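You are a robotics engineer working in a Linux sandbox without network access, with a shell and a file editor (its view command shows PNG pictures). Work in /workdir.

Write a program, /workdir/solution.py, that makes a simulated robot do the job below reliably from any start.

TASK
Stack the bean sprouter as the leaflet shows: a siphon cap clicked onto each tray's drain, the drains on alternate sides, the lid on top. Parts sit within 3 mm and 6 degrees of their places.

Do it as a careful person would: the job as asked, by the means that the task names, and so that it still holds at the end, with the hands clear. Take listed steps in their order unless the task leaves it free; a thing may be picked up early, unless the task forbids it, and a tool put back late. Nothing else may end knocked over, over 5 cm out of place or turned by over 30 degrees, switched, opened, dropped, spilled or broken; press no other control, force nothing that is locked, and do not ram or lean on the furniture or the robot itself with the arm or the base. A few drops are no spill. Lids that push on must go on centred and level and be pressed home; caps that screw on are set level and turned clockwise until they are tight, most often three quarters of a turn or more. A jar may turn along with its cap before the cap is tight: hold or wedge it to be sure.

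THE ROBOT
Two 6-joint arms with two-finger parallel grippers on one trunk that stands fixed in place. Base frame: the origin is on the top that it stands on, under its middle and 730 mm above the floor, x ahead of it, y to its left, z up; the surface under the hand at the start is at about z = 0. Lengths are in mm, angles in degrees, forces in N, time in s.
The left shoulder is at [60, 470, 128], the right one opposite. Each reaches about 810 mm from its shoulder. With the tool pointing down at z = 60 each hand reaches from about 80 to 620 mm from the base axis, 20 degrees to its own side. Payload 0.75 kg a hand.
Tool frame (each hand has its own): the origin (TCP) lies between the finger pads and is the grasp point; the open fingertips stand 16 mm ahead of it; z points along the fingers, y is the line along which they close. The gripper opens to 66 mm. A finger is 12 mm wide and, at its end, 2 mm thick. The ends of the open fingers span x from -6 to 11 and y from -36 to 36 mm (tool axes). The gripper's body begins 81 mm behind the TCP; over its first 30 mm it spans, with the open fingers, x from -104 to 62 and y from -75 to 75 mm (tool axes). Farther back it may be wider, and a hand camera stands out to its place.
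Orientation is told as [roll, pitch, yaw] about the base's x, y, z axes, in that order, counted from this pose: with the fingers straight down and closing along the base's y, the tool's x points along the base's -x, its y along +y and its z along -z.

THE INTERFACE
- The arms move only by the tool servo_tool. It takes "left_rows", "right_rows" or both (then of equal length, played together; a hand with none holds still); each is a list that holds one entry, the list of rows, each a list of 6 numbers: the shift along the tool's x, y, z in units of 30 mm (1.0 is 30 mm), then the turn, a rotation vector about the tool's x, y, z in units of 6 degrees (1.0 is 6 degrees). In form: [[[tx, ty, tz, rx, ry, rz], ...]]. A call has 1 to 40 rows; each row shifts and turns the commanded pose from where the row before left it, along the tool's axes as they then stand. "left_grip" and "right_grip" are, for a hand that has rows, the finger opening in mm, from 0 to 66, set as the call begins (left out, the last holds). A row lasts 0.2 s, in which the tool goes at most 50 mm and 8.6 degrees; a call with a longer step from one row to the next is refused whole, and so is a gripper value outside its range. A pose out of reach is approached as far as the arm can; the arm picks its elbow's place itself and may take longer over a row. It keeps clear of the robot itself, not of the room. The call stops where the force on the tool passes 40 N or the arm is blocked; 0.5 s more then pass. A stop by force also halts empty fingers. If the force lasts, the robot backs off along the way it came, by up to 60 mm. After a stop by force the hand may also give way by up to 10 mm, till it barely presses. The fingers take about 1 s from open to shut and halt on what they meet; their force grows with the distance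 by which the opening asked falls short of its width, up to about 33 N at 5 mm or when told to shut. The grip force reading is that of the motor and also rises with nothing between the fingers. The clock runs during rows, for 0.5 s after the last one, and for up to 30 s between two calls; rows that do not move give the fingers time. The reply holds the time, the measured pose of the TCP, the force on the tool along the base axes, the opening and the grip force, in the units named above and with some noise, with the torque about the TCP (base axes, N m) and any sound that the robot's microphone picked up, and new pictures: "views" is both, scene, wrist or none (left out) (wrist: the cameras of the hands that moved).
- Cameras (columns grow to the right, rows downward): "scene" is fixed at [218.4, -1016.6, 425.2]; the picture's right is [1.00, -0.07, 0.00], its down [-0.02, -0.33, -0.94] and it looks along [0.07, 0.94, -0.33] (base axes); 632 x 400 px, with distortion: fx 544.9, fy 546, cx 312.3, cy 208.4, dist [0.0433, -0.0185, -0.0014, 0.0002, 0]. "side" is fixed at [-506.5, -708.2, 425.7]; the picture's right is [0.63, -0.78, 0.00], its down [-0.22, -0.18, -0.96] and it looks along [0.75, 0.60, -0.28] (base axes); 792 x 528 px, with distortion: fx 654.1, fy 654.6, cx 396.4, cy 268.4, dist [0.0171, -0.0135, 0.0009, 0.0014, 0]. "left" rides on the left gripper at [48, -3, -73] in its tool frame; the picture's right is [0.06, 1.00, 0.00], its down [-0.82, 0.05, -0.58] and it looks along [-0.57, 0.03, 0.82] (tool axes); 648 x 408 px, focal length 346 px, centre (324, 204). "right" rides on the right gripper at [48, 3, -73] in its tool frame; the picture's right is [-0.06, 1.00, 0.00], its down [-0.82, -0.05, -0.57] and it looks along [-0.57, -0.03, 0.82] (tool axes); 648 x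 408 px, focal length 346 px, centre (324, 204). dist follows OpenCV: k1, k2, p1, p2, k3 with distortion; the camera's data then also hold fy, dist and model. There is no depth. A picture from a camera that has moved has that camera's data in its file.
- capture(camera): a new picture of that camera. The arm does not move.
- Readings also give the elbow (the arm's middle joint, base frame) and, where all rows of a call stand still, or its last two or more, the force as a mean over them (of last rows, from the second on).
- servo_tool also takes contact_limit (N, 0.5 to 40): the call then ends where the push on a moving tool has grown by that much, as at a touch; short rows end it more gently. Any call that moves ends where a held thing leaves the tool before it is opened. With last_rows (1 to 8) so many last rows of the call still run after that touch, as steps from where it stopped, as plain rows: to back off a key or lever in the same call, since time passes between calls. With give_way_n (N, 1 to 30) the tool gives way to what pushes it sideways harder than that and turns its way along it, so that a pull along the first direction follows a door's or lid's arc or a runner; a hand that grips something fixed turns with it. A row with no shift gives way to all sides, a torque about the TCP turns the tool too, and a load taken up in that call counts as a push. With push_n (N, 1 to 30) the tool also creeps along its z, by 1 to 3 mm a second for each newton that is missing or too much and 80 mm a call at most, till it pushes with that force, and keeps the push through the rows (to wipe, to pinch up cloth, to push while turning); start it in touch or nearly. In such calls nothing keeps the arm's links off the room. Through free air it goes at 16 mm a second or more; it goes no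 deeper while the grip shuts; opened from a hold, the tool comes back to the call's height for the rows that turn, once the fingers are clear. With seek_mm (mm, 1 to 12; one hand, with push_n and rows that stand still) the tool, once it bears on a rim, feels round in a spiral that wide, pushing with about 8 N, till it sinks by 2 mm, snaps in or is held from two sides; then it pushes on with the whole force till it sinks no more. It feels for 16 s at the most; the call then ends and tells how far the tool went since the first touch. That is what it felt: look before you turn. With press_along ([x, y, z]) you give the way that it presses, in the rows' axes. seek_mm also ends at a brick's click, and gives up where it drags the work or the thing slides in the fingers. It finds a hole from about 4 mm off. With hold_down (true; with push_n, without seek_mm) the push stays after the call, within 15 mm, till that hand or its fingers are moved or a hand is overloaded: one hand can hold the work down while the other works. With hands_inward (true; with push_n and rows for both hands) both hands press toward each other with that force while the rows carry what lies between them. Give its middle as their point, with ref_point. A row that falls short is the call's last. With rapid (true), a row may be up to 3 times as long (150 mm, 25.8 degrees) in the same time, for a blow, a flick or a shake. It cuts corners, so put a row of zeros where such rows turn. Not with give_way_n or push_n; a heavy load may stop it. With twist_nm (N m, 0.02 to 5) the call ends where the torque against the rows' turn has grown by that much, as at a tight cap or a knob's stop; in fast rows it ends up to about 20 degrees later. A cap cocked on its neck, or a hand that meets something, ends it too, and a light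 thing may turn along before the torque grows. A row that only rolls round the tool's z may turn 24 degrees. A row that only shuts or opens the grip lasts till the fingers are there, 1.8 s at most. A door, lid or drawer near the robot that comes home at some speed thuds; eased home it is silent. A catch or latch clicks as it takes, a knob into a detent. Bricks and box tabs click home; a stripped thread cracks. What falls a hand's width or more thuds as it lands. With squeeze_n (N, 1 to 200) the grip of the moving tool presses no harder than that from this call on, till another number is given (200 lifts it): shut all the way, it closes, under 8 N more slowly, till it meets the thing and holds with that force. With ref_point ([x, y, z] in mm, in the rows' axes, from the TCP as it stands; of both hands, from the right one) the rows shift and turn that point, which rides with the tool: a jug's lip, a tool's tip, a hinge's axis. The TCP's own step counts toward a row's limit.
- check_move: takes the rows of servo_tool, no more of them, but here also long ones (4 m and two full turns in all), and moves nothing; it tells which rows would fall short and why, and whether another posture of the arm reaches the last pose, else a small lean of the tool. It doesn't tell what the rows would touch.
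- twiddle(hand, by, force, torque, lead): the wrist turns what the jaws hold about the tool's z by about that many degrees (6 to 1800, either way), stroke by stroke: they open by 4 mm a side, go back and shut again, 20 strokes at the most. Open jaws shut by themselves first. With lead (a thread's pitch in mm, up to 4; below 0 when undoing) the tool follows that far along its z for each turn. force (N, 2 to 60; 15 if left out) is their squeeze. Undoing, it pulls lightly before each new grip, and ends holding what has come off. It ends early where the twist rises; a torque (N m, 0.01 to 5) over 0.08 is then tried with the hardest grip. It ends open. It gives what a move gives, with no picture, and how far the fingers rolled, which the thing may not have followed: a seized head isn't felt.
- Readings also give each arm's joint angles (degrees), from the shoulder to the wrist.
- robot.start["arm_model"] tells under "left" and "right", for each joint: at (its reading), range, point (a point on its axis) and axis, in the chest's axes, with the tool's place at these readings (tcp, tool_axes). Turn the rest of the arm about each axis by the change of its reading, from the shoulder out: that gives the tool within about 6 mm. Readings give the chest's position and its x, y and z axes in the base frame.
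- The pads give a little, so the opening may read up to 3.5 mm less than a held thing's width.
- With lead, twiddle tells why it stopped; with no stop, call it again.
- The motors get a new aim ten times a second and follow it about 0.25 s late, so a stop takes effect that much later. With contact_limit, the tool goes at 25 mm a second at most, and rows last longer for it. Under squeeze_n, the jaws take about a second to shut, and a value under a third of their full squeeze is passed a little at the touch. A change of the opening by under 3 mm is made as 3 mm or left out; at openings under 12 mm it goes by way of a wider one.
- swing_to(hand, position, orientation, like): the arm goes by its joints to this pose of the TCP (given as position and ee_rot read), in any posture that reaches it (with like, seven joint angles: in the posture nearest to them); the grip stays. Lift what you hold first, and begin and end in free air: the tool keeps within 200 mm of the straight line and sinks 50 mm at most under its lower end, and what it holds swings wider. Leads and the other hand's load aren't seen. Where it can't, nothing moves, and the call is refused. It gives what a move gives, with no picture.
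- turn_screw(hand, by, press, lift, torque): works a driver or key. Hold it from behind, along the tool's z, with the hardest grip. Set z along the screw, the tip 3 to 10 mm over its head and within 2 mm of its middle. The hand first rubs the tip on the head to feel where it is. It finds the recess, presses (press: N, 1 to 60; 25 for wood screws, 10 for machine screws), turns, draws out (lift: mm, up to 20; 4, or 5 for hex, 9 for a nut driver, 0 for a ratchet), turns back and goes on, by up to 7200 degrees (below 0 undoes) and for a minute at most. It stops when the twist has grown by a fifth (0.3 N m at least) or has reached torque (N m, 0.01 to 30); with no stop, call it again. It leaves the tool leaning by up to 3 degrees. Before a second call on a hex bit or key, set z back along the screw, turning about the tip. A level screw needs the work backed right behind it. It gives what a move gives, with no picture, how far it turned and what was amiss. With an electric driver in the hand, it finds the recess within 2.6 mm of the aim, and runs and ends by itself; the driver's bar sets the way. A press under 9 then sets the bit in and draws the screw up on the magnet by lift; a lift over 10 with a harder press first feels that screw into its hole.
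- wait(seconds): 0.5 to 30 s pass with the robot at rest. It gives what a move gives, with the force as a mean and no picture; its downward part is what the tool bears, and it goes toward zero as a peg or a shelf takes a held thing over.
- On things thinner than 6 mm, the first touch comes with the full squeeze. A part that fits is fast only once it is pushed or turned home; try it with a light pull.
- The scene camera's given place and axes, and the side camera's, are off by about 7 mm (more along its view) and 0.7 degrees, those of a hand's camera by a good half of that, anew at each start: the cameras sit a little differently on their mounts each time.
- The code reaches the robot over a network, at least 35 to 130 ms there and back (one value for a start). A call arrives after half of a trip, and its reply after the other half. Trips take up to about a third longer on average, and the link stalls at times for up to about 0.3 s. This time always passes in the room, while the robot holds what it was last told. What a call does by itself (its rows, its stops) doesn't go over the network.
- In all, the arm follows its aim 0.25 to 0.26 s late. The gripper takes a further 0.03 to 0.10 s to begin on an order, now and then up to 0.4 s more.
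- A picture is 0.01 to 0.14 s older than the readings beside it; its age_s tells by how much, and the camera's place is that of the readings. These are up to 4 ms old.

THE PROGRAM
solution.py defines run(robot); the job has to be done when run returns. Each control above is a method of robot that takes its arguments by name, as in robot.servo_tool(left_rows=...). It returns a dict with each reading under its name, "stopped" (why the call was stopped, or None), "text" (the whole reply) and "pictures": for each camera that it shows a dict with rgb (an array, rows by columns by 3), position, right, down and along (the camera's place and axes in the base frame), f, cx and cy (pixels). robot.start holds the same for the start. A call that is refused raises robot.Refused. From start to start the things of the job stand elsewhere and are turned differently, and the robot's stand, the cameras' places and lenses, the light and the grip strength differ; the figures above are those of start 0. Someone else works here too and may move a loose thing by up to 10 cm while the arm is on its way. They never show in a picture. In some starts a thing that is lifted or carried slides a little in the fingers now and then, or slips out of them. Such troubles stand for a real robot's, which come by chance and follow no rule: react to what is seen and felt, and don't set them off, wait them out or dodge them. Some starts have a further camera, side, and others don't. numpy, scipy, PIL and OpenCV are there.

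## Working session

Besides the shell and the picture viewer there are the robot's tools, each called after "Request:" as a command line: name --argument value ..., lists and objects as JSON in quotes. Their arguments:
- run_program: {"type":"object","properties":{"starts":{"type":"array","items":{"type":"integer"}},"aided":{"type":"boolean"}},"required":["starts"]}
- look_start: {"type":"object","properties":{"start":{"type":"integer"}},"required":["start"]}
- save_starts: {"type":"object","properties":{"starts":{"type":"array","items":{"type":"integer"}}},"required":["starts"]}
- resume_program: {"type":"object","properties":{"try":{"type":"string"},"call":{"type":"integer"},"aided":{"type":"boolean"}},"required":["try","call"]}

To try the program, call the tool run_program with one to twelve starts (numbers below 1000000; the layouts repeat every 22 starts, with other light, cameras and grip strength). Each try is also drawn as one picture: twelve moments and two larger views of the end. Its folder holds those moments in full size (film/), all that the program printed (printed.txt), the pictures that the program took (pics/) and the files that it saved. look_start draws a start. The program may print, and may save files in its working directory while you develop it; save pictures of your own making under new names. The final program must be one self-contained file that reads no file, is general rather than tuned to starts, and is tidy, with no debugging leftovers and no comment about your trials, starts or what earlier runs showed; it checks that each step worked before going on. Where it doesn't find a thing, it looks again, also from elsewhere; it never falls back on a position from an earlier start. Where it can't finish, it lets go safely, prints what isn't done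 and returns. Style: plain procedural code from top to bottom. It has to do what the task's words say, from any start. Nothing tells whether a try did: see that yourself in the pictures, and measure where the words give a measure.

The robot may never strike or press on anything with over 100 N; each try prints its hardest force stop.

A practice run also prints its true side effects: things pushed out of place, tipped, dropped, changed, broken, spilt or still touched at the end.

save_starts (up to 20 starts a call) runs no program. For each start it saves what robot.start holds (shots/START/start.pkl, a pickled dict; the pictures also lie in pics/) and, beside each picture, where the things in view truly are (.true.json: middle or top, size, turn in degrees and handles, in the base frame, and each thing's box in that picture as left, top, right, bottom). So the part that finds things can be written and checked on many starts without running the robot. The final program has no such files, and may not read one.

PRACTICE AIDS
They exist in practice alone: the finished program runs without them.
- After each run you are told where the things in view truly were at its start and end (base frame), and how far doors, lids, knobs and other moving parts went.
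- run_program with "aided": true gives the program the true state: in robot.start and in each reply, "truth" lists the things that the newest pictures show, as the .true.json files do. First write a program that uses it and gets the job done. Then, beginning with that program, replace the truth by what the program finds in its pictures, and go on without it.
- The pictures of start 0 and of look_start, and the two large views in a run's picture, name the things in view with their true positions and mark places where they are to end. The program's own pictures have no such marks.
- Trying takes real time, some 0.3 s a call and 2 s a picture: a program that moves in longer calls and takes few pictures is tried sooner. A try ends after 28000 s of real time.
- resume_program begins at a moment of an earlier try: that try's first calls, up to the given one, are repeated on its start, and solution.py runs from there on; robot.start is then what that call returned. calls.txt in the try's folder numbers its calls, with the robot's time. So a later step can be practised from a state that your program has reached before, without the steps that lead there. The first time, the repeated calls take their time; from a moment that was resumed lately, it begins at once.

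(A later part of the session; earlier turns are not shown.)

```bash
cd /workdir; cat src/p3_vision.py src/p4_survey.py
```

```text
# ---------------------------------------------------------------- pictures

TABLE_COLOUR = np.array([104., 127., 153.])
LUMA = np.array([.299, .587, .114], np.float32)
HUES = {'green': (75, 150, .25), 'yellow': (38, 68, .3), 'orange': (8, 31, .27), 'rack': (20, 45, .2),
        'cap': (-22, 8, .35)}


def view_of(hand, reply):
    """A hand camera's picture with the arm's posture at that moment."""
    picture = reply['pictures'][hand]
    camera = from_axes(picture['right'], picture['down'], picture['along'], picture['position'])
    return {'hand': hand, 'rgb': picture['rgb'], 'f': picture['f'], 'centre': np.array([picture['cx'], picture['cy']]),
            'q': solve(hand, camera @ inverse(MOUNT[hand])), 'width': opening(hand), 'masks': {}}


def tool_of(view):
    return forward(view['hand'], view['q'] + bend(view['hand'], view['q']))


def camera_of(view):
    return tool_of(view) @ arm[view['hand']]['mount']


def project(view, points):
    return points[..., :2] / np.maximum(points[..., 2:], 1) * view['f'] + view['centre']


def pixels(image, places):
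    """The image at these places; zero outside of it."""
    places = (np.atleast_3d(places.T).T - .5).astype(np.float32) if places.ndim == 2 else (places - .5).astype(np.float32)
    return cv2.remap(image, places[..., 0], places[..., 1], cv2.INTER_LINEAR)


def balance(views):
    """Channel gains that give the table, the commonest bluish colour, its usual tint."""
    colours = np.vstack([view['rgb'][::4, ::4].reshape(-1, 3) for view in views]).astype(np.float32)
    colours = colours[(colours.min(1) > 45) & (colours.max(1) < 245)]
    tint = np.log(colours[:, [0, 2]] / colours[:, 1:2])
    tint = tint[tint[:, 1] > tint[:, 0]]
    counts, reds, blues = np.histogram2d(*tint.T, bins=60, range=[[-.6, .3], [-.3, .6]])
    i, j = np.unravel_index(cv2.GaussianBlur(counts, (0, 0), 1.5).argmax(), counts.shape)
    red, blue = np.exp(np.median(tint[np.hypot(*(tint - [reds[i], blues[j]]).T) < .07], 0))
    return (TABLE_COLOUR / TABLE_COLOUR[1] / [red, 1, blue]).astype(np.float32)


def image_of(view):
    if 'image' not in view:
        gain = arm[view['hand']]['gain']
        view['image'] = np.minimum(view['rgb'] * gain, 255 * gain.min())
    return view['image']


def mask_of(view, kind):
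    """1 where the picture has this kind's colour, else 0. Kind 'open' is all that the fingers leave in sight."""
    kind = 'white' if kind in ('dish', 'lid') else kind.rstrip('012')
    if kind in view['masks']:
        return view['masks'][kind]
    if kind == 'open':
        mask = np.zeros(view['rgb'].shape[:2], np.uint8)
        mask[3:-3, 3:-3] = 1
        points = carry(inverse(arm[view['hand']]['mount']), hand_points(view['width'])[:-len(BODY_POINTS)])
        for finger in np.split(points, 2):
            hull = cv2.convexHull(project(view, finger[finger[:, 2] > 8]).astype(np.int32))
            cv2.fillConvexPoly(mask, hull, 0)
            cv2.polylines(mask, [hull], True, 0, 9)
    else:
        smooth = cv2.GaussianBlur(image_of(view), (0, 0), .8)
        hue, saturation, value = cv2.split(cv2.cvtColor(smooth / 255, cv2.COLOR_RGB2HSV))
        blueness = np.log((smooth[..., 2] + 3) / (smooth[..., 0] + 3))
        if kind == 'table':
            mask = (blueness > .22) & (hue > 180) & (hue < 240) & (view['rgb'].min(2) < 225)
        elif kind == 'white':
            mask = (blueness < .2) & (saturation < .3) & (value > .3) | (view['rgb'].min(2) > 240)
        else:
            low, high, least = HUES[kind]
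            if kind in ('orange', 'yellow'):
                glare = cv2.dilate(view['rgb'][..., 0], np.ones((3, 3))) > 245
                high, least = high + 20 * glare * (kind == 'orange'), least - .17 * glare
            mask = ((hue - low) % 360 < high - low) & (saturation > least) & (value > .1)
    view['masks'][kind] = mask.astype(np.float32)
    return view['masks'][kind]


def peak(strength, offsets):
    """Place and height of each row's highest inner maximum."""
    k = strength[:, 1:-1].argmax(1) + 1
    before, at, after = (strength[np.arange(len(k)), k + d] for d in (-1, 0, 1))
    fraction = np.clip(.5 * (before - after) / np.minimum(before - 2 * at + after, -1e-6), -1, 1)
    return offsets[k] + fraction * (offsets[1] - offsets[0]), at * (at >= before) * (at >= after)


def fall(profile):
    return profile[:, :-4] + profile[:, 1:-3] - profile[:, 3:-1] - profile[:, 4:]


def across(image, places, normals, offsets):
    return pixels(image, places[:, None] + normals[:, None] * offsets[:, None])


def fit_edges(view, pose, points, edges, normals, prior, spread, scale):
    """Pose in the camera's frame that lays model points on edges. Gives it, the misses and its information."""
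    for _ in range(4):
        seen = carry(pose, points)
        miss = ((project(view, seen) - edges) * normals).sum(1)
        slope = np.column_stack([normals, -(normals * seen[:, :2]).sum(1) / seen[:, 2]]) * view['f'] / seen[:, 2:]
        slope = slope @ pose[:3, :3]
        slope = np.column_stack([slope, np.radians(np.cross(points, slope))])
        weight = 1 / (1 + (miss / scale) ** 2) ** 2 / scale ** 2
        information = slope.T @ (slope * weight[:, None])
        pull = slope.T @ (weight * miss) + to_steps(inverse(prior) @ pose) / spread ** 2
        pose = pose @ from_steps(-np.linalg.solve(information + np.diag(1 / spread ** 2), pull))
    return pose, miss, information


def find_mount(views):
    """The camera's place on the gripper, from the edges of the open fingers."""
    view, points, tangents = views[0], [], []
    corners = np.array([(8.32, 0, 15.93), (-1.43, 0, 15.93), (-21.83, 5.68, -40), (15.68, 17.39, -20), (8.32, 2.14, 15.93)])
    for side in (-1, 1):
        placed = (corners + [0, np.mean([v['width'] for v in views]) / 2, 0]) * [1, side, 1]
        for a, b, count in ((0, 1, 10), (1, 2, 24), (3, 4, 20)):
            points.append(placed[a] + np.linspace(.12, .88, count)[:, None] * (placed[b] - placed[a]))
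            tangents.append(np.tile(side * (placed[b] - placed[a]), (count, 1)))
    points, tangents = np.vstack(points), np.vstack(tangents)
    grey = cv2.GaussianBlur(np.mean([np.sqrt(v['rgb'].mean(2)) for v in views], 0).astype(np.float32), (0, 0), .7)
    pose = prior = inverse(MOUNT[view['hand']])
    for reach in (45, 30, 15, 8, 4, 2, 2):
        places = project(view, carry(pose, points))
        along = unit(project(view, carry(pose, points + .01 * tangents)) - places)
        normals, offsets = along[:, ::-1] * [-1, 1], np.arange(-reach - 2, reach + 2.1, .5)
        profile = across(grey, places, normals, offsets)
        offset, strength = peak(-fall(profile) * (profile[:, :-4] > 1.5), offsets[2:-2])
        edges = places + normals * offset[:, None]
        good = (strength > 1.2) & (edges > 5).all(1) & (edges < 2 * view['centre'] - 5).all(1)
        pose, _, _ = fit_edges(view, pose, points[good], edges[good], normals[good], prior,
                               np.array([5, 5, 5, .4, .4, .4]), reach / 4)
    return inverse(pose)


# ---------------------------------------------------------------- outlines of things

def ring(half_x, half_y, radius, z, count=4):
    angles = np.radians(np.linspace(0, 90, count) + 90 * np.arange(4)[:, None])
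    corners = np.array([(1, 1), (-1, 1), (-1, -1), (1, -1)]) * [half_x - radius, half_y - radius]
    flat = (corners[:, None] + radius * np.stack([np.cos(angles), np.sin(angles)], -1)).reshape(-1, 2)
    return np.column_stack([flat, np.full(len(flat), z)])


def outline(name, z):
    """Points whose hull is a thing's shape. At height z its foot may be sunk in a tray below."""
    if name.startswith('cap'):
        return np.vstack([ring(r, r, r, at, 7) for r, at in ((8.4, -11.5), (9, -10.9), (9, 10.5), (8, 11.5))])
    top, corner = (TOP[name], 1) if name == 'lid' else (TOP[name] - .7, 5)
    sunk = np.clip(TOP[BELOW[name]] + where[BELOW[name]][2, 3] - z, 0, FOOT) if name in BELOW and z > 25 else 0
    return np.vstack([ring(74.6, 54.6, corner - .6, top), ring(75.2, 55.2, corner, top - .6),
                      ring(75.2, 55.2, corner, FOOT + .6), ring(74.6, 54.6, corner - .6, FOOT), ring(71, 51, .5, sunk, 2)])


def silhouette(view, pose, model, step):
    """Points along the model's silhouette: in its own frame, in the picture, and their outward normals."""
    seen = carry(pose, model)
    flat = project(view, seen)
    a = cv2.convexHull(flat.astype(np.float32), returnPoints=False)[:, 0]
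    b = np.roll(a, -1)
    run = flat[b] - flat[a]
    length = np.r_[0, np.cumsum(np.linalg.norm(run, axis=1))]
    at = np.arange(0, length[-1], max(step, length[-1] / 600))
    k = np.searchsorted(length, at, side='right') - 1
    share = (at - length[k]) / (length[k + 1] - length[k])
    share = share * seen[a[k], 2] / (share * seen[a[k], 2] + (1 - share) * seen[b[k], 2])
    points = model[a[k]] + share[:, None] * (model[b[k]] - model[a[k]])
    places, normals = project(view, carry(pose, points)), unit(run[k])[:, ::-1] * [1, -1]
    return points, places, normals * np.sign(((places - flat.mean(0)) * normals).sum(1))[:, None]


def edge_offsets(view, name, places, normals, on_rim, reach):
    """Where the edge lies along each normal. Colour finds it; brightness, which is sharper, places it."""
    offsets = np.arange(-reach - 3, reach + 3.1, .5)
    profile = across(image_of(view), places, normals, offsets)
    darkening, offsets = fall(330 * (profile / 255) ** 2.2 @ LUMA), offsets[2:-2]
    offset, strength = peak(np.abs(darkening[:, 2:-2]), offsets[2:-2])
    if name in ('dish', 'lid'):
        return offset, strength
    tint = profile - (profile @ LUMA)[..., None]
    tint = (tint * unit(tint[:, :3].mean(1) - tint[:, -3:].mean(1))[:, None]).sum(2)
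    rough, contrast = peak(2 * fall(tint)[:, 2:-2], offsets[2:-2])
    sharp = (strength > 30) & (np.abs(offset - rough) < 1.2)
    gleam, shine = peak(np.maximum(darkening, 0) * (np.abs(offsets - rough[:, None] - .9) < 2.7), offsets)
    gleams = on_rim & (shine > 20) & (np.abs(gleam - rough - .9) < 2.1)
    return (np.select([gleams, sharp], [gleam, offset], rough + .25),
            np.max([contrast, sharp * strength, gleams * shine], 0))


def fit_outline(view, name, guess, spread, reaches=(24, 12, 6)):
    """Fits a thing's silhouette, first to its colour's mask and then to the picture's edges."""
    model, mask, free = outline(name, guess[2, 3]), mask_of(view, name), mask_of(view, 'open')
    pose = prior = inverse(camera_of(view)) @ guess
    spread, step = np.array(spread, float), 1.5 if name.startswith('cap') else 3
    if carry(pose, model)[:, 2].min() < 5:
        return None
    for reach in reaches:
        points, places, normals = silhouette(view, pose, model, 2 * step)
        offsets = np.arange(-reach - 4, reach + 5.)
        sums = np.cumsum(across(mask, places, normals, offsets), 1)
        drop = 2 * sums[:, 4:-4] - sums[:, :-8] - sums[:, 8:]
        k = (drop - np.abs(offsets[4:-4]) / reach).argmax(1)
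        edges = places + normals * (offsets[4:-4][k, None] + .5)
        good = (drop[np.arange(len(k)), k] > 2.8) & (pixels(free, edges)[0] > .9)
        if good.sum() < 12:
            return None
        pose, _, _ = fit_edges(view, pose, points[good], edges[good], normals[good], prior, spread, reach / 2.5)
    for reach in (3, 2, 2):
        points, places, normals = silhouette(view, pose, model, step)
        offset, strength = edge_offsets(view, name, places, normals, points[:, 2] > 30, reach)
        edges = places + normals * offset[:, None]
        inside, outside = across(mask, edges, normals, np.array([-3., 3.])).T
        good = (strength > 16) & (inside > .5) & (outside < .5) & (pixels(free, edges)[0] > .9)
        if good.sum() < 20:
            return None
        pose, miss, information = fit_edges(view, pose, points[good], edges[good], normals[good], prior, spread, reach / 2)
    hits, in_sight = (np.abs(miss) < 1).sum(), (pixels(free, places)[0] > .9).sum()
    return {'view': view, 'name': name, 'seen': pose, 'pose': camera_of(view) @ pose, 'information': information,
            'match': hits / max(in_sight, 1), 'whole': hits / len(points),
            'edges': edges[good], 'normals': normals[good], 'points': points[good], 'miss': miss}


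VENTS = np.array([(side * 45 + 6.33 * k, y, TOP['lid']) for side in (-1, 1) for y in (-24.2, 24.2) for k in range(-2, 3)])


def fit_vents(view, guess, spread):
    """Fits the lid by its dark vents, which show against any background."""
    grey, pose = view['rgb'].mean(2).astype(np.float32), inverse(camera_of(view)) @ guess
    prior, dark = pose, cv2.morphologyEx(grey, cv2.MORPH_BLACKHAT, np.ones((9, 9)))

    def darkness(image, half_x, half_y):
        steps = np.stack(np.meshgrid(np.arange(-half_x, half_x + .1, .5), np.arange(-half_y, half_y + .1, .5), [0.]), -1)
        steps = steps.reshape(-1, 3)
        return steps, pixels(image, project(view, carry(pose, VENTS[:, None] + steps)))

    steps, seen = darkness(cv2.GaussianBlur(dark, (0, 0), 4), 24, 24)
    pose = pose @ shift(*steps[np.sqrt(seen).sum(0).argmax()])
    steps, seen = darkness(cv2.GaussianBlur(dark, (0, 0), 1), 8, 0)
    pose = pose @ shift(*steps[seen.sum(0).argmax()])
    for _ in range(5):
        steps, seen = darkness(grey, 3.5, 13.5)
        rim = np.percentile(seen[:, (np.abs(steps) > [2.7, 12.7, 1]).any(1)], [5, 50], axis=1)
        weight = np.maximum(.92 - seen / (rim[1][:, None] + 1), 0)
        good = (rim[0] > .7 * rim[1]) & (weight.mean(1) > .02)
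        if good.sum() < 8:
            return None
        middles = VENTS[good] + weight[good] @ steps / weight[good].sum(1)[:, None]
        places = np.repeat(project(view, carry(pose, middles)), 2, 0)
        pose, miss, _ = fit_edges(view, pose, np.repeat(VENTS[good], 2, 0), places, np.tile(np.eye(2), (good.sum(), 1)),
                                  prior, np.array(spread, float), .5)
    return {'pose': camera_of(view) @ pose, 'match': np.sum(np.abs(miss) < .5) / VENTS[:, :2].size,
            'whole': 1, 'edges': places, 'miss': miss, 'seen': pose, 'name': 'lid'}


# ---------------------------------------------------------------- the table from above

CELL = 4.
GRID = np.stack(np.meshgrid(np.arange(-40, 700, CELL), np.arange(-640, 600, CELL), [0.]), -1)[:, :, 0]


def from_above(view, kind, heights):
    """Map of the table: 1 where the view shows this colour at all of the heights, -1 where it does not, else 0."""
    back, ground = inverse(camera_of(view)), []
    signed = (2 * mask_of(view, kind) - 1) * mask_of(view, 'open')
    for z in heights:
        seen = carry(back, GRID + z * UP)
        ground.append(pixels(signed, project(view, seen)) * (seen[..., 2] > 20) * (seen[..., 2] < 560))
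    return np.min(ground, 0)


def best_box(evidence, half_x, half_y, border=16):
    """Pose of the rectangle that best fills the evidence and has none of it round about."""
    reach = int((np.hypot(half_x, half_y) + border) / CELL) + 1
    x, y = CELL * np.mgrid[-reach:reach + 1, -reach:reach + 1][::-1]
    best, place = -9, None
    for yaw in range(0, 180, 6):
        c, s = np.cos(np.radians(yaw)), np.sin(np.radians(yaw))
        beyond = np.maximum(np.abs(c * x + s * y) - half_x, np.abs(c * y - s * x) - half_y)
        inner, rim, outer = beyond < 0, (beyond < 0) & (beyond > -border), (beyond > 0) & (beyond < border)
        kernel = (inner / inner.sum() + rim / rim.sum() - outer / outer.sum()) / 3
        _, score, _, (column, row) = cv2.minMaxLoc(cv2.filter2D(evidence, -1, kernel, borderType=cv2.BORDER_CONSTANT))
        if score > best:
            best, place = score, shift(*GRID[row, column]) @ turn(2, yaw)
    return place


def map_of(views, kind, heights):
    maps = np.array([from_above(view, kind, heights) for view in views])
    return maps.sum(0) / (np.abs(maps).sum(0) + .5)


def in_picture(view, point, margin=0):
    seen = carry(inverse(camera_of(view)), point)
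    place = project(view, seen)
    return 20 < seen[2] < 520 and (place > margin).all() and (place < 2 * view['centre'] - margin).all()


def good_fits(views, name, guess, spread, reaches=(24, 12, 6)):
    fits = [fit_outline(view, name, guess, spread, reaches) for view in views if in_picture(view, guess[:3, 3], -40)]
    return [fit for fit in fits if fit and fit['match'] > .5 and fit['whole'] > .3]


def merit(fit):
    return fit['whole'] * fit['match'] ** 2


def facing(pose, like):
    """A box's pose or the same turned half round, whichever is nearer to the other pose."""
    return pose if pose[:3, 0] @ like[:3, 0] > 0 else pose @ turn(2, 180)


# ---------------------------------------------------------------- calibration

SAG_USUAL = np.array([0, 0, -.3, .5, .5, 0])
SAG_SPREAD = np.array([.01, .3, .5, .7, .7, .01])


def calibrate(fits):
    """Finds the joints' zero errors and sag, and the places of the things on the table, that suit all fits."""
    names = sorted({fit['name'] for fit in fits})
    spread = np.r_[np.tile(np.r_[np.full(6, 2.), SAG_SPREAD], 2), np.full(3 * len(names), 1e3)]
    for tolerance in (300, 100, 30, 12, 12, 12, 12):
        normal = np.diag(1 / spread ** 2)
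        pull = np.concatenate([np.r_[arm[hand]['zero'], arm[hand]['sag'] - SAG_USUAL] for hand in HANDS])
        pull = np.r_[pull, np.zeros(3 * len(names))] / spread ** 2
        for fit in fits:
            hand, q = fit['view']['hand'], fit['view']['q']
            pose, points, axes = chain(hand, q + bend(hand, q))
            seen = pose @ arm[hand]['mount'] @ fit['seen']
            turned = seen[:3, :3]
            miss = to_steps(inverse(facing(where[fit['name']], seen)) @ seen)
            by_joint = np.hstack([np.radians(np.cross(axes, seen[:3, 3] - points)) @ turned, axes @ turned]).T
            slope = np.zeros((6, len(spread)))
            first, thing = 12 * HANDS.index(hand), 24 + 3 * names.index(fit['name'])
            slope[:, first:first + 12] = np.hstack([by_joint, by_joint * gravity(hand, q)])
            slope[:3, thing:thing + 2], slope[5, thing + 2] = -turned[:2].T, -1
            noise = np.linalg.inv(fit['information'] + np.eye(6) / 400) + .1 ** 2 * by_joint @ by_joint.T
            weight = np.linalg.inv(noise)
            fit['misfit'] = miss @ weight @ miss
            weight /= 1 + fit['misfit'] / tolerance
            normal += slope.T @ weight @ slope
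            pull += slope.T @ weight @ miss
        step = -np.linalg.solve(normal, pull)
        for hand, change in zip(HANDS, step[:24].reshape(2, 2, 6)):
            arm[hand].update(zero=arm[hand]['zero'] + change[0], sag=arm[hand]['sag'] + change[1])
        for name, (x, y, yaw) in zip(names, step[24:].reshape(-1, 3)):
            where[name] = shift(x, y, 0) @ where[name] @ turn(2, yaw)


def blank_out(evidence, pose, half_x, half_y):
    inside = (np.abs(carry(inverse(pose), GRID)[..., :2]) < [half_x, half_y]).all(2)
    return np.where(inside, -1, evidence).astype(np.float32)


def table_area(views):
    """Map with 1 on the table and 0 beside it."""
    bare = cv2.morphologyEx((map_of(views, 'table', (0,)) > .3).astype(np.uint8), cv2.MORPH_OPEN, np.ones((7, 7)))
    return cv2.fillConvexPoly(np.zeros(bare.shape, np.float32), cv2.convexHull(cv2.findNonZero(bare)), 1)


def find_box(views, name, area, spread, z=0.):
    """Of the rectangles of a thing's colour at this height, the one that its outline suits best: score, pose and fits."""
    evidence = np.where(area > 0, map_of(views, name, (z + FLOOR, z + TOP[name] - 1)), -.5).astype(np.float32)
    best = .5, None, []
    for _ in range(3):
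        guess = shift(0, 0, z) @ best_box(evidence, 75, 55)
        evidence = blank_out(evidence, guess, 75, 55)
        fits = good_fits(views, name, guess, spread, (45, 24, 12, 6) if spread[0] > 10 else (24, 12, 6))
        fits = [fit for fit in fits if abs(fit['pose'][2, 3] - z) < 4 * spread[2] and lean(fit['pose']) < 4 * spread[3]]
        score = sum(map(merit, fits))
        if score > best[0]:
            best = score, guess, fits
    return best


def sprout_side(views, name, pose):
    """How much more ragged the tray's floor is at its -x end, where the sprouts lie, than at its drain's end."""
    x, y = np.mgrid[22:58:4., -28:29:4.].reshape(2, -1)
    patch, votes = np.column_stack([x, y, np.full(len(x), 14.)]), []
    for view in views:
        camera = camera_of(view)
        eye, ends = carry(inverse(pose), camera[:3, 3]), []
        grey = np.log(image_of(view).mean(2) + 8)
        ragged = np.abs(cv2.GaussianBlur(grey, (0, 0), .9) - cv2.GaussianBlur(grey, (0, 0), 2.5))
        for points in (patch * [-1, 1, 1], patch):
            at_rim = points + (eye - points) * (TOP[name] - 14) / (eye[2] - 14)
            places = project(view, carry(inverse(camera) @ pose, points))
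            seen = (np.abs(at_rim[:, :2]) < [68, 48]).all(1) & (pixels(mask_of(view, 'open'), places)[0] > .9)
            if seen.mean() > .3 and eye[2] > 60 and np.linalg.norm(eye) < 480:
                ends.append(np.median(pixels(ragged, places)[0][seen]) + .003)
        if len(ends) == 2:
            votes.append(np.log(ends[0] / ends[1]))
    return float(np.sum(votes))


def note_rack(views, area):
    evidence = np.where(area > 0, map_of(views, 'rack', (9,)), -.5)
    for name in TOP:
        evidence = blank_out(evidence, where[name], 80, 60) if name in where else evidence
    where['rack'] = best_box(evidence, 70, 20)


def make_sense_of(views):
    """Calibrates both arms on the pictures and notes where the big things are."""
    for hand in HANDS:
        own = [view for view in views if view['hand'] == hand]
        arm[hand]['gain'] = balance(own)
        arm[hand]['mount'] = find_mount(own)
    fits = []
    for names, spread in ((TRAYS, (20, 20, 15, 5, 5, 8)), (('dish', 'lid'), (8, 8, 4, 1.5, 1.5, 5))):
        area = table_area(views)
        for name in names:
            _, where[name], found = find_box(views, name, area, spread)
            fits += found
            if not found:
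                del where[name]
        calibrate(fits)
    for _ in range(2):
        calibrate([fit for name in TOP if name in where for fit in good_fits(views, name, where[name], (8, 8, 6, 2, 2, 4))])
    for name in TRAYS:
        if name in where and sprout_side(views, name, where[name]) < 0:
            where[name] = where[name] @ turn(2, 180)
    pose = best_box(-map_of(views, 'table', (0,)), 210, 96.5)
    where['leaflet'] = facing(pose, turn(2, heading(pose[:3, 3]) - 90))
    note_rack(views, area)


def bare_share(view, pose, half_x, half_y, z):
    """The share of a rectangle in whose place the view shows bare table."""
    x, y = np.mgrid[-1:1:15j, -1:1:11j].reshape(2, -1)
    seen = carry(inverse(camera_of(view)) @ pose, np.column_stack([x * half_x, y * half_y, z + 0 * x]))
    bare = pixels(mask_of(view, 'table') * mask_of(view, 'open'), project(view, seen))[0]
    return np.mean(bare * (seen[:, 2] > 20) * (seen[:, 2] < 450))
```

```bash
cd /workdir; cat src/p4b_caps.py src/p5_move.py src/dev.py
```

```text
# ---------------------------------------------------------------- finding the caps

CAP_SPREAD = np.array([5., 5, 5, 15, 15, 15])


def cap_frame(place, axis):
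    """A cap's pose from its middle and the way to its closed end; where it lies, y is level."""
    level_axis = unit(np.cross(UP, axis) + [0, 1e-3, 0])
    return from_axes(np.cross(level_axis, axis), level_axis, axis, place)


def red_patches(view, kind='cap'):
    """Each red patch's ray in the camera's frame and its area, both for a depth of 1."""
    mask = (mask_of(view, kind) * mask_of(view, 'open')).astype(np.uint8)
    _, _, stats, middles = cv2.connectedComponentsWithStats(mask)
    return [(np.r_[(middle + .5 - view['centre']) / view['f'], 1], area / view['f'] ** 2)
            for middle, area in zip(middles[1:], stats[1:, 4]) if area > 30]


def cap_fits(views, guess, reach=14, kind='cap'):
    """Fits of a cap's outline to the red patch that lies nearest to the guess in each view."""
    fits = []
    for view in views:
        camera = camera_of(view)
        seen = carry(inverse(camera), guess[:3, 3])
        ways = [ray * seen[2] - seen for ray, area in red_patches(view, kind) if 100 < area * seen[2] ** 2 < 1100]
        way = min(ways, key=np.linalg.norm, default=None)
        if way is not None and np.linalg.norm(way) < reach:
            fits.append(fit_outline(view, kind, shift(*camera[:3, :3] @ way) @ guess, CAP_SPREAD, (6, 4)))
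    return [fit for fit in fits if fit and fit['match'] > .5 and fit['whole'] > .35]


def blend(fits, guess, spread):
    """The pose that suits the guess and all fits, the cameras' places being a little unsure."""
    normal, pull = np.diag(1 / np.square(spread)), np.zeros(6)
    for fit in fits:
        noise = np.linalg.inv(fit['information'] / 4 + np.diag(.1 / CAP_SPREAD ** 2)) + np.diag([1, 1, 1, .2, .2, .2])
        normal, pull = normal + np.linalg.inv(noise), pull + np.linalg.solve(noise, to_steps(inverse(guess) @ fit['pose']))
    pose = guess @ from_steps(np.linalg.solve(normal, pull))
    return cap_frame(pose[:3, 3], pose[:3, 2])


def bore_vote(fit):
    """Above 0 if the end in sight bears out that the bore is at -z, below 0 if it is the other way round."""
    view, seen = fit['view'], fit['seen']
    facing_us = -seen[:3, 2] @ unit(seen[:3, 3])
    end, red = np.sign(facing_us) * CAP_LENGTH / 2, image_of(view)[..., 0]
    rim, middle = (pixels(red, project(view, carry(seen, np.vstack([ring(r, r, r, end) for r in radii]))))
                   for radii in ((7,), (1, 2, 3)))
    dark = np.log((np.percentile(rim, 30) + 5) / (np.percentile(middle, 20) + 5))
    return float(np.clip(.4 - 5 * dark, -2, 1) * np.sign(facing_us) * max(abs(facing_us) - .3, 0) ** 2 * 800 / seen[2, 3])


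def fit_cap(views, place):
    """A cap's pose near this place and how sure it is which end is which; None if no cap is there."""
    views = sorted((v for v in views if in_picture(v, place)), key=lambda v: np.linalg.norm(camera_of(v)[:3, 3] - place))[:6]
    best, found = .35, None
    for axis in [turn(2, yaw)[:3, 0] for yaw in range(0, 180, 30)] + [UP]:
        pose = cap_frame(place, axis)
        for _ in range(2):
            fits = cap_fits(views, pose)
            pose = blend(fits, pose, 3 * CAP_SPREAD)
        score = sum(fit['whole'] * np.exp(-np.sum((fit['pose'][:3, 2] - pose[:3, 2]) ** 2) / .05) for fit in fits)
        if score > best:
            best, found = score, (pose, sum(bore_vote(fit) for fit in fits))
    if found and found[1] < 0:
        return cap_frame(found[0][:3, 3], -found[0][:3, 2]), -found[1]
    return found


def resting_place(eye, way):
    """Where a cap that is seen in this direction would lie: in a tray or on the table."""
    for name in sorted((name for name in TOP if name in where), key=lambda name: -where[name][2, 3]):
        place = eye + way * (where[name][2, 3] + FLOOR + CAP_RADIUS - eye[2]) / way[2]
        if (np.abs(carry(inverse(where[name]), place)[:2]) < [75, 55]).all():
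            return place
    return eye + way * (CAP_RADIUS - eye[2]) / way[2]


def red_places(views):
    """Places where the views show something red of a cap's size, the most often seen first."""
    places, leaflet = [], as_boxes([(where['leaflet'], *solid) for solid in solids('leaflet')])
    for view in views:
        camera = camera_of(view)
        for ray, area in red_patches(view):
            eye, way = camera[:3, 3], camera[:3, :3] @ ray
            place = resting_place(eye, way)
            depth = (place - eye) @ camera[:3, 2]
            if (0 < depth < 500 and 60 < area * depth ** 2 < 1100 and place[0] < 640 and place[1] > -595
                    and distances(np.linspace(eye, place, 30), leaflet).min() > 0):
                places.append(place)
    places, found = np.reshape(places, (-1, 3)), []
    while len(places):
        near = np.linalg.norm(places[:, None] - places, axis=2) < 13
        group = near[near.sum(1).argmax()]
        found.append(np.median(places[group], 0))
        places = places[~group]
    return found


# ---------------------------------------------------------------- moving and looking

def park(hand):
    return shift(270, -470 * SIDE[hand], 250) @ DOWN


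def check(hand, stopped):
    if stopped:
        if 'left the tool' not in stopped:
            arm[hand]['barred'].append(joints(hand))
        raise Retry('the %s arm was stopped: %s' % (hand, stopped))


def go(hand, pose, speed=30.):
    path = find_way(hand, pose)
    if path is None:
        raise Retry('the %s hand has no free way' % hand)
    check(hand, follow(hand, path, speed))
    learn_lead(hand)


def slide(hand, pose, grip=None):
    """Moves the tool slowly on a straight line."""
    check(hand, follow(hand, line(hand, tool(hand), pose, 6.), 8., grip))


def raised(pose, height):
    return shift(0, 0, height) @ pose


def shoulder_turn(hand, q, depth):
    """The turn of the shoulder that lowers the tool by so much."""
    pose, points, axes = chain(hand, q)
    return np.degrees(-depth / np.cross(axes[1], pose[:3, 3] - points[1])[2]) * np.eye(6)[1]


def over(hand, pose, height):
    """The pose from which the shoulder alone brings the tool down to the given one."""
    q = solve(hand, pose)
    return forward(hand, q - shoulder_turn(hand, q, height))


def lower(hand, z):
    """Lowers the tool to this height by the shoulder alone: while the other joints rest, it keeps its line."""
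    state, q = arm[hand], motors(hand)
    command = solve(hand, state['command'])
    state['sense'][1] = 1
    command[1] = q[1] + lead(hand, q, state['sense'])[1] - .3
    for _ in range(2):
        step = shoulder_turn(hand, q, tool(hand)[2, 3] - z)
        stopped = send(hand, [forward(hand, command + step * share) for share in (.25, .5, .75, 1, 1)])
        command = command + step
        if stopped or not .7 < tool(hand)[2, 3] - z < 3:
            break
    return stopped


def bear_down(hand, force):
    """Adds to the joints' commands what it takes for the fingertips to push straight down harder by this force."""
    pose, points, axes = chain(hand, motors(hand))
    torque = -force * np.cross(axes, carry(pose @ PAD, [0, 0, 6]) - points)[:, 2] / 1000
    command = solve(hand, arm[hand]['command'])
    return send(hand, [forward(hand, command + share * torque / STIFFNESS) for share in (.33, .67, 1)])


def look(hand):
    """Takes a picture. A big thing in whose place it shows bare table is noted as lost."""
    view = view_of(hand, robot.capture(camera=hand))
    for name in where:
        size = (60, 11, 8) if name == 'rack' else (65, 45, .7 * TOP[name]) if name in TOP else None
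        known = name in lost + stack[:-1] + [arm[holder]['load'] for holder in HANDS]
        if size and not known and bare_share(view, where[name], *size) > .1:
            lost.append(name)
    return view


def viewpoints(hand, target, slants, distance, boxes, aim=20):
    """Poses with room round them from which the hand's camera sees the target, each with its bearing and slant."""
    shape = np.vstack([hand_points(66), load_points(hand)])
    for slant in slants:
        for bearing in range(0, 360, 15):
            pose = view_pose(hand, target, bearing, slant, distance, aim)
            q = solve(hand, pose)
            if in_range(q) > 4 and clearance(hand, [q], boxes, shape) > 22:
                yield pose, bearing, slant


def travel(hand, pose):
    """The longest way that a joint has to turn to get there."""
    return np.abs(solve(hand, pose) - joints(hand)).max()


def pinch(place, bearing, tilt):
    """Tool pose with the pads at the place. The fingers close across the bearing and point along it by the tilt."""
    return shift(*place) @ turn(2, bearing) @ turn(1, -tilt) @ DOWN @ inverse(PAD)


def room_for(hand, pose, width, boxes, height=35):
    """The room that the hand has on its way straight down to a pose; a joint's degree to spare counts as 2 mm."""
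    shape = hand_points(width)
    heights = carry(pose, shape)[:, 2]
    path = [solve(hand, raised(pose, z)) for z in (0, height / 3, height)]
    spare = 2 * min(in_range(q) for q in path)
    if heights.min() < 1 or spare < 0:
        return -1
    return min(clearance(hand, path, boxes, shape, table=False), heights[-len(BODY_POINTS):].min(), spare)


# ---------------------------------------------------------------- choosing grasps

def seat(name, lower_pose):
    return lower_pose @ shift(0, 0, TOP[BELOW[name]] - FOOT)


def plan_carry(hand, name, seats, placed=None):
    """Score, grasp and seat of the best way to take a tray by a wall, or the lid by its knob, to one of the seats."""
    best = (-99, None, None)
    boxes = obstacles(hand, [name], placed, park(OTHER[hand]))
    walls = [((0, -53.5, 32), 0), ((0, 53.5, 32), 0), ((-73.5, 0, 32), 90), ((73.5, 0, 32), 90)]
    for place, along in [((0, 0, 20), 0)] if name == 'lid' else walls:
        for bearing in (along, along + 180):
            for tilt in (0, -10, 10, -20, 20, -30, 30):
                grasp = pinch(place, bearing, tilt)
                start = where[name] @ grasp
                room = min(room_for(hand, start, 34, boxes, 60), room_for(hand, raised(start, 45), 66, boxes, 0))
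                for pose in seats if room > 4 else ():
                    least = min(room, room_for(hand, pose @ grasp, 26, boxes))
                    way = np.abs(solve(hand, start) - solve(hand, pose @ grasp)).max()
                    score = min(least, 26) - abs(tilt) / 4 - way / 40 - along / 9 + whim(1)
                    if least > 4 and score > best[0]:
                        best = score, grasp, pose
    return best


def posture(pose):
    """1 for a cap that stands on its mouth, -1 for one on its closed end, 0 for one that lies."""
    return int(pose[2, 2] / .85)


def cap_grasps(name, tilts, boxes, hand='right'):
    """Room, opening, tool pose and the cap's pose, with its y along the jaws, for each grasp; the roomiest first."""
    pose, grasps = where[name], []
    if posture(pose):
        sides = [(bearing, 18) for bearing in range(0, 360, 30)]
    else:
        sides = [(heading(pose[:3, 2]) + turned, size) for turned, size in ((0, 18), (180, 18), (90, 23), (270, 23))]
    for bearing, size in sides:
        cap = shift(*pose[:3, 3]) @ turn(2, bearing) @ turn(1, 90 - 90 * posture(pose)) if posture(pose) else pose
        for tilt in tilts:
            tips = 6 * np.cos(np.radians(tilt)) + 5 * abs(np.sin(np.radians(tilt)))
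            place = pose[:3, 3] + (5.5 * UP if posture(pose) else 2 * (size == 18) * pose[:3, 2] + (tips - 6) * UP)
            for higher in (0, 3):
                grasp = pinch(place + higher * UP, bearing, tilt)
                room, width = max((min(room_for(hand, grasp, size + 2 * gap, boxes), gap), size + 2 * gap)
                                  for gap in (13, 7, 4))
                if room > 0:
                    grasps.append((room - 2 * higher - (size - 18) / 2 - abs(tilt) / 30, width, grasp, cap))
                if room > 5:
                    break
    return sorted(grasps, key=lambda grasp: -grasp[0])


def free_spots(near, boxes):
    """Places on the table with room round them, the nearest first."""
    spots = np.array([(x, y, 9.) for x in range(130, 480, 30) for y in range(-530, -40, 30)])
    spots = spots[distances(spots, boxes) > 32]
    return spots[np.argsort(np.linalg.norm(spots - near, axis=1))]


def plan_standing(name, boxes):
    """Opening, grasp, cap pose and goal of a move that stands a lying cap on its mouth; None if there is none."""
    if posture(where[name]):
        return None
    for room, width, grasp, cap in cap_grasps(name, (45, 50, -45), boxes):
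        held = inverse(grasp) @ cap
        if room < 5 or carry(shift(0, 0, CAP_LENGTH / 2) @ inverse(held), hand_points(width))[:, 2].min() < 3:
            continue
        for x, y, _ in free_spots(cap[:3, 3], boxes):
            if max(room_for('right', pinch((x, y, 17), bearing, 0), 44, boxes) for bearing in (0, 90, 270)) > 15:
                goals = [shift(x, y, CAP_LENGTH / 2) @ turn(2, spin) for spin in range(0, 360, 30)]
                rooms = [min(room_for('right', goal @ inverse(held), 36, boxes), 18) for goal in goals]
                if max(rooms) > 9:
                    ways = [np.abs(solve('right', goal @ inverse(held)) - solve('right', grasp)).max() for goal in goals]
                    return width, grasp, cap, goals[np.argmax(rooms - np.divide(ways, 50))]
    return None


def plan_laying(hand, name, boxes, for_right):
    """The same for a move that lays a cap so that the right hand, with its own obstacles, can stand it up."""
    tilts = (45, -45) if posture(where[name]) else (0, 15, -15, 30, -30)
    for _, width, grasp, cap in cap_grasps(name, tilts, boxes, hand)[:8]:
        held = inverse(grasp) @ cap
        for spot in free_spots(cap[:3, 3], boxes):
            for yaw in range(0, 360, 30):
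                if min(room_for('right', pinch(spot + 2 * UP, yaw + off, 45), 44, for_right) for off in (-12, 12)) > 13:
                    for spin in (0, 180):
                        goal = cap_frame(spot, -turn(2, yaw)[:3, 0]) @ turn(2, spin)
                        if room_for(hand, goal @ inverse(held), 36, boxes) > 10:
                            return width, grasp, cap, goal
    return None


def best_spin(drain, held, boxes):
    """The room that there is to bring a held cap down on the top of a drain, and the turn of its mouth for that."""
    goals = [drain @ turn(2, spin) for spin in range(0, 360, 15)]
    rooms = [room_for('right', goal @ shift(0, 0, -5) @ inverse(held), 28, boxes, 72) for goal in goals]
    return max(rooms), goals[np.argmax(rooms)]


def plan_fitting(name, tray, boxes):
    """Opening, grasp and cap pose for taking a standing cap to a tray's drain; None if there are none."""
    best, plan = 3, None
    for tilt in (0, 10, -10, 20, -20, 30) if posture(where[name]) == 1 else ():
        for room, width, grasp, cap in cap_grasps(name, [tilt], boxes)[:1]:
            score = min(best_spin(where[tray] @ shift(*DRAIN), inverse(grasp) @ cap, boxes)[0], 2 * room, 24) - abs(tilt) / 5
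            if score > best:
                best, plan = score, (width, grasp, cap)
    return plan


# ---- development wrapper
import pickle, time, os, sys, traceback
LOG=[]; DEV={'tag':''}
np.set_printoptions(suppress=True,precision=1,linewidth=170,legacy='1.25')
class Logged:
    def __init__(s,r): s.r=r; s.start=r.start; s.Refused=r.Refused; LOG.append(dict(name='start',args={},r=r.start,tag=''))
    def __getattr__(s,name):
        def call(**a):
            r=getattr(s.r,name)(**a)
            LOG.append(dict(name=name,args=a,r=r,tag=DEV['tag'],cmd={h:arm[h].get('command') for h in HANDS},where=dict(where),arm={h:dict(arm[h]) for h in HANDS},state=(list(stack),list(capped),list(lost))))
            if r.get('truth'): DEV['truth']=r['truth']
            if r.get('stopped') or r.get('heard'): note('!!',(r.get('stopped') or '')[:90],r.get('heard',''))
            return r
        return call
def truth(name): return [t for t in DEV['truth'] or [] if name in t['name']]
def cap_truth(tray):
    t=truth(tray); c=truth('siphon')
    if not t or not c: return ''
    d=carry(shift(*t[0]['centre'])@turn(2,t[0]['yaw']),[45,0,2]); c=min(c,key=lambda c:np.linalg.norm(c['centre']-d))
    return 'T%s t%d'%(c['centre']-d+[0,0,-11.5],c['tilt'])
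def start_number(): return int(os.getcwd().split('start')[-1].split('_')[0])
NOTES=[]
def note(*a): NOTES.append(" ".join(" ".join(str(x) for x in (len(LOG)-1,)+a).replace("array(","").replace("(","").replace(")","").replace(",","").split()))
_print=print
def print(*a): note('>>',*a); _print(len(LOG)-1,*a)
_run=run
def run(r):
    DEV['truth']=r.start.get('truth')
    try: _run(Logged(r))
    except Exception: note(traceback.format_exc()); raise
    finally:
        pickle.dump(LOG,open('log.pkl','wb')); open('notes.txt','w').write('\n'.join(NOTES)+'\n')
def restore(run,k):
    e=pickle.load(open('/workdir/runs/%s/log.pkl'%run,'rb'))[k]; where.update(e['where']); reading.update(e['r']); stack[:],capped[:],lost[:]=e['state']
    for h in HANDS:
        arm[h].update(e['arm'][h])
        if e['r'].get('stopped') and h+'_rows' in e['args']: arm[h].update(command=forward(h,motors(h)),bias=np.zeros(6))
```

```bash
cd /workdir; sed -n 1,330p src/p6_steps.py
```

```text
# ---------------------------------------------------------------- looking for things

SURVEY = [(380, -390, -20, 15, 360), (370, -420, -90, 20, 350), (190, -390, -120, 25, 340), (260, -200, -90, 20, 330),
          (400, -120, 10, 15, 330), (300, -30, 20, 30, 360), (330, -180, 45, 25, 360), (230, 0, 90, 30, 350),
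          (240, -10, 150, 25, 330), (160, -160, 180, 20, 340), (310, -370, 130, 10, 330)]


def views_from(hand, poses):
    """Pictures from those of the poses to which there is a free way."""
    views = []
    for pose in poses:
        if find_way(hand, pose):
            go(hand, pose)
            views.append(look(hand))
    go(hand, park(hand))
    return views


def sweep(hand, turned=0):
    """Pictures of this hand's half of the table."""
    side = SIDE[hand]
    return views_from(hand, [view_pose(hand, (x, y * side, 20), bearing * side + turned, slant, distance)
                             for x, y, bearing, slant, distance in SURVEY])


def views_round(hand, place):
    """Pictures of a place from three sides."""
    poses = [pose for pose, _, _ in viewpoints(hand, place, (15, 30), 340, obstacles(hand), 12)]
    chosen = sorted(poses, key=lambda pose: travel(hand, pose))[:1]
    while 0 < len(chosen) < 3:
        chosen.append(max(poses, key=lambda pose: min(np.linalg.norm(pose - other) for other in chosen)))
    return views_from(hand, chosen)


def look_at(hand, target, slants, distance, cost=lambda bearing, slant: 0):
    """A picture of the target from the viewpoint that is best for the cost and the way to it."""
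    options = [(cost(bearing, slant) + travel(hand, pose) + whim(20), pose)
               for pose, bearing, slant in viewpoints(hand, target, slants, distance, obstacles(hand))]
    if not options:
        raise Retry('the %s hand has no room to look' % hand)
    go(hand, min(options, key=lambda option: option[0])[1])
    return look(hand)


def nearer_hand(place):
    return 'left' if place[1] > 0 else 'right'


def loose_caps():
    return [name for name in where if name.startswith('cap')]


def tidy(pose):
    """A cap's pose with a small lean taken for a fault of the eye."""
    axis = pose[:3, 2]
    return cap_frame(pose[:3, 3], posture(pose) * UP if posture(pose) else unit(axis * [1, 1, abs(axis[2]) > .17]))


def note_caps(views):
    """Notes the caps in the views that are not known yet. True if all are known then."""
    for place in red_places(views):
        names = [name for name in ('cap0', 'cap1', 'cap2') if name not in where]
        known = [where[name][:3, 3] for name in loose_caps()] + [carry(where[name], DRAIN) for name in capped]
        if len(known) < 3 and all(np.linalg.norm((place - other)[:2]) > 15 for other in known):
            found = fit_cap(views, place)
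            if found and all(np.linalg.norm(found[0][:3, 3] - other) > 15 for other in known):
                where[names[0]] = tidy(found[0])
    return len(loose_caps()) + len(capped) >= 3


def move_stack(pose):
    """Notes a new place for the stack, from the pose of its top part."""
    change = level(pose, 0) @ inverse(level(where[stack[-1]], 0))
    for name in stack:
        where[name] = change @ where[name]


def note_box(views, name):
    """Notes a tray's, the dish's or the lid's new pose, on the table or on the stack. True if the views show it."""
    old = where[name]
    area = (np.linalg.norm(GRID[..., :2] - old[:2, 3], axis=2) < 260).astype(np.float32)
    for other in ('dish', 'lid'):
        area = blank_out(area, where[other], 75, 55) if name in ('dish', 'lid') and other != name else area
    heights = [old[2, 3]] if name in stack else [0, 15, where[stack[-1]][2, 3] + TOP[stack[-1]]]
    score, _, fits = max((find_box(views, name, area, (20, 20, 8, 8, 8, 10), z) for z in heights), key=lambda f: f[0])
    if not fits:
        return False
    pose = facing(max(fits, key=merit)['pose'], old)
    if name in TRAYS and name not in capped and sprout_side(views, name, pose) < 0:
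        pose = pose @ turn(2, 180)
    note('found', name, pose[:3, 3], heading(pose[:3, 0]), lean(pose), score)
    if name in stack:
        move_stack(pose)
    else:
        where[name] = level(pose, 0) if lean(pose) < 4 and pose[2, 3] < 6 else pose
    return True


def find_again(name):
    """Looks for a lost thing round its last place, then all over the table."""
    place = where[name][:3, 3]
    hand, views = nearer_hand(place - [0, 60 * name.startswith('cap'), 0]), []
    if name.startswith('cap'):
        del where[name]
    for stage in range(3):
        views += views_round(hand, place + 10 * UP) if stage == 0 else sweep(hand if stage == 1 else OTHER[hand])
        if name == 'rack':
            return note_rack(views, np.linalg.norm(GRID - place, axis=2) < 200)
        if note_box(views, name) if name in TOP else note_caps(views):
            return None
    if name in TOP:
        raise GiveUp('the %s is nowhere to be seen' % name)
    return None


def miss(name):
    """Gives the present step up, as a thing is not where it should be."""
    lost.append(name)
    raise Retry('%s is not where it was' % name)


def expect_nothing_moved():
    if lost:
        raise Retry('%s has moved' % lost[0])


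def survey(_):
    views = []
    for turned in (0, 15):
        views += sweep('left', turned) + sweep('right', turned)
        where.clear()
        make_sense_of(views)
        missing = [name for name in TOP if name not in where]
        if not missing and note_caps(views):
            break
    lost.clear()
    if missing:
        raise GiveUp('not found: ' + ', '.join(missing))


# ---------------------------------------------------------------- taking and letting go

def holds(hand):
    size = arm[hand]['size']
    return max(size - 4, .6) < opening(hand) < size + 2.5


def take(hand, name, grasp, width, size, pose):
    """Goes down from just above the grasp, shuts the fingers and lifts; pose is the thing's."""
    check(hand, settle(hand, raised(grasp, 22), 1.5, 3))
    slide(hand, raised(grasp, 2), width)
    check(hand, settle(hand, grasp, 1.2, 3))
    set_grip(hand, 0)
    arm[hand].update(size=size, width=width)
    note('grip', name, opening(hand), to_steps(inverse(grasp) @ tool(hand))[:3])
    if not holds(hand):
        miss(name)
    where[name] = pose
    arm[hand].update(load=name, held=inverse(tool(hand)) @ pose)
    slide(hand, raised(tool(hand), 25))


def let_go(hand, width, height=40):
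    where[arm[hand]['load']] = tool(hand) @ arm[hand]['held']
    arm[hand]['load'] = None
    set_grip(hand, width)
    slide(hand, raised(tool(hand), height))


def put_down(hand, goal):
    """Sets the load down from just above its goal."""
    name, pose = arm[hand]['load'], goal @ inverse(arm[hand]['held'])
    slide(hand, over(hand, pose, 8))
    lower(hand, pose[2, 3] - 1)
    let_go(hand, min(arm[hand]['width'], opening(hand) + 18), 35)
    where[name] = shift(*where[name][:2, 3] - goal[:2, 3], 0) @ goal


def drop_off(hand):
    """Lowers the load onto whatever is below it and lets go."""
    name, boxes = arm[hand]['load'], obstacles(hand)
    points, depth = carry(tool(hand), np.vstack([load_points(hand), hand_points(opening(hand))])), 0
    while min(distances(points - depth * UP, boxes).min(), points[:, 2].min() - depth) > 1:
        depth += 1
    follow(hand, line(hand, tool(hand), raised(tool(hand), -depth)), 8.)
    lost.append(name)
    let_go(hand, min(opening(hand) + 18, 66))


def clear_hand(hand):
    """Puts back what the hand holds, or notes it as lost where it fell, and parks the hand."""
    state, name = arm[hand], arm[hand]['load']
    if name:
        set_grip(hand, 0)
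        spins = range(0, 360, 30) if name.startswith('cap') else [0]
        goals = (shift(*where[name][:3, 3]) @ turn(2, spin) @ shift(*-where[name][:3, 3]) @ where[name] for spin in spins)
        goal = next((goal for goal in goals if find_way(hand, raised(goal, 30) @ inverse(state['held']))), None)
        if not holds(hand):
            where[name], state['load'] = level(tool(hand) @ state['held'], 0), None
            lost.append(name)
        elif goal is None:
            drop_off(hand)
        else:
            go(hand, raised(goal, 30) @ inverse(state['held']), 20.)
            put_down(hand, goal)
    if np.linalg.norm(tool(hand)[:3, 3] - park(hand)[:3, 3]) > 25:
        if state['grip'] == 0 and opening(hand) > .6:
            set_grip(hand, min(opening(hand) + 14, 66))
        go(hand, park(hand))
    if state['grip'] < 66:
        set_grip(hand, 66)


# ---------------------------------------------------------------- trays and lid

def seats_of(name):
    """A tray's drain has to be on the other side than the one below. The first goes the way round that suits all."""
    pose = seat(name, where[BELOW[name]])
    if name != 'green':
        return [pose @ turn(2, 180)] + [pose] * (name == 'lid')

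    def ease(first):
        layers = [raised(first, 40 * k) @ turn(2, 180 * k) for k in range(3)]
        scores = [plan_carry(nearer_hand(where[tray][:3, 3]), tray, [layers[k]], dict(zip(TRAYS[:k], layers)))[0]
                  for k, tray in enumerate(TRAYS)]
        stretch = np.linalg.norm(carry(layers[2], DRAIN)[:2] - [60, -470])
        return sum(scores) + 2 * min(scores) - max(0, stretch - 480) / 3

    return [max((pose, pose @ turn(2, 180)), key=ease)]


def plan_box(name):
    """Looks at a tray or the lid. Gives the hand, the grasp and the seat for it."""
    seats, hand = seats_of(name), nearer_hand(where[name][:3, 3])
    hand = max(HANDS, key=lambda other: plan_carry(other, name, seats)[0] + 8 * (other == hand))
    view = look_at(hand, where[name][:3, 3] + 20 * UP, (15, 30), 280)
    fit = fit_outline(view, name, where[name], (15, 15, 2, .5, .5, 8), (45, 24, 12, 6))
    if not fit or fit['match'] < .5:
        miss(name)
    note('look', name, to_steps(inverse(where[name]) @ fit['pose']), round(fit['match'], 2), round(fit['whole'], 2), '%.1f' % sprout_side([view], name, fit['pose']))
    where[name] = fit['pose']
    if name in TRAYS and sprout_side([view], name, fit['pose']) < -.5:
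        where[name] = where[name] @ turn(2, 180)
    expect_nothing_moved()
    score, grasp, goal = plan_carry(hand, name, seats)
    if grasp is None:
        raise Retry('no grasp takes the %s to its seat' % name)
    note('plan', hand, '%.0f' % score, (grasp @ PAD)[:3, 3], '%.0f' % lean(grasp @ DOWN))
    return hand, grasp, goal


def take_box(hand, name, grasp):
    go(hand, raised(where[name] @ grasp, 45))
    fit = fit_outline(look(hand), name, where[name], (8, 8, 2, 1, 1, 4), (20, 10, 6))
    note('above', fit and (to_steps(inverse(where[name]) @ fit['pose']), round(fit['match'], 2), round(fit['whole'], 2)))
    if not fit or fit['match'] < .4 or np.linalg.norm(fit['pose'][:3, 3] - where[name][:3, 3]) > 9:
        miss(name)
    expect_nothing_moved()
    take(hand, name, where[name] @ grasp, 40 if name == 'lid' else 34, 16 if name == 'lid' else 3, where[name])


def watch_pose(eye, name, holder):
    """Where the idle hand goes to see the other one, whose tool is at the holder's pose, set a part on the stack."""
    lower_pose = where[BELOW[name]]
    target = lower_pose[:3, 3] + 40 * UP
    other_hand = np.vstack([carry(raised(holder, z), hand_points(40)) for z in (0, 45)])

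    def cost(viewpoint):
        pose, bearing, slant = viewpoint
        beside = np.abs(carry(inverse(lower_pose) @ pose, MOUNT[eye][:3, 3])[:2]) - [75, 55]
        grazing = np.clip(np.minimum(beside + 20, 65 - beside), 0, 25).sum()
        room = distances(other_hand, as_boxes(arm_boxes(eye, pose))).min()
        behind = abs(wrap(bearing - heading(holder[:3, 3] - target))) * (name != 'lid')
        return (grazing + behind / 8 + abs(slant - 45) / 2 + max(0, 15 - in_range(solve(eye, pose)))
                + 2 * max(0, 30 - room) + whim(4))

    options = viewpoints(eye, target, (35, 45, 55), 320, obstacles(eye, other_at=holder), 27)
    pose = next((pose for pose, _, _ in sorted(options, key=cost)[:6] if find_way(eye, pose)), None)
    if pose is None:
        raise Retry('the %s hand has no room to watch' % eye)
    return pose


def wiggle(hand, goal, radius):
    """Takes the load round its goal in a spiral that dies away."""
    share = np.linspace(0, 1, 41)[1:]
    sizes = radius * np.minimum(1, np.minimum(4 * share, 2.2 * (1 - share)))
    path = [goal @ shift(size * np.cos(angle), size * np.sin(angle), 0) @ turn(2, .3 * size * np.sin(angle * 5 / 3))
            for size, angle in zip(sizes, 8 * np.pi * share)]
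    check(hand, follow(hand, [solve(hand, pose @ inverse(arm[hand]['held'])) for pose in path], 2.))


def gap(goal, pose):
    """How far the highest corner stands above its seat, or the middle beside it."""
    off = inverse(goal) @ pose
    return max(carry(off, ring(75, 55, 5, 0, 2))[:, 2].max(), np.linalg.norm(off[:2, 3]) - 1)


def fit_part(view, name, guess):
    """The pose of a tray or the lid that may be tilted; None if the picture does not show it near the guess."""
    if name == 'lid':
        fit = fit_vents(view, guess, (6, 6, 6, 3, 3, 3))
    else:
        fit = fit_outline(view, name, guess, (6, 6, 6, 3, 3, 3), (40, 24, 12, 6))
    note('  part', fit and (to_steps(inverse(DEV['goal']) @ fit['pose']), round(fit['match'], 2), 'gap %.1f' % gap(DEV['goal'], fit['pose'])))
    return fit['pose'] if fit and fit['match'] > .35 else None


def watch(hand, view=None):
    """The pose of this hand's load as the other hand's camera sees it."""
    state = arm[hand]
    pose = fit_part(view or look(OTHER[hand]), state['load'], tool(hand) @ state['held'])
    if pose is None or not holds(hand):
        raise Retry('the %s is not seen in the hand' % state['load'])
    state['held'] = inverse(tool(hand)) @ pose
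    return pose


def nest(hand, goal):
    """Lowers the load from just above its goal and works it into its seat."""
    state = arm[hand]
    for within, rounds in ((2, 3), (.9, 12)):
        check(hand, settle(hand, over(hand, raised(goal, FOOT) @ inverse(state['held']), 6), within, rounds, .3))
        watch(hand)
    expect_nothing_moved()
    check(hand, lower(hand, (goal @ inverse(state['held']))[2, 3] - 1))
    for radius, most in ((3, 2.2), (5, 3.5), (6, 4.3)):
        if gap(goal, watch(hand)) < most:
```

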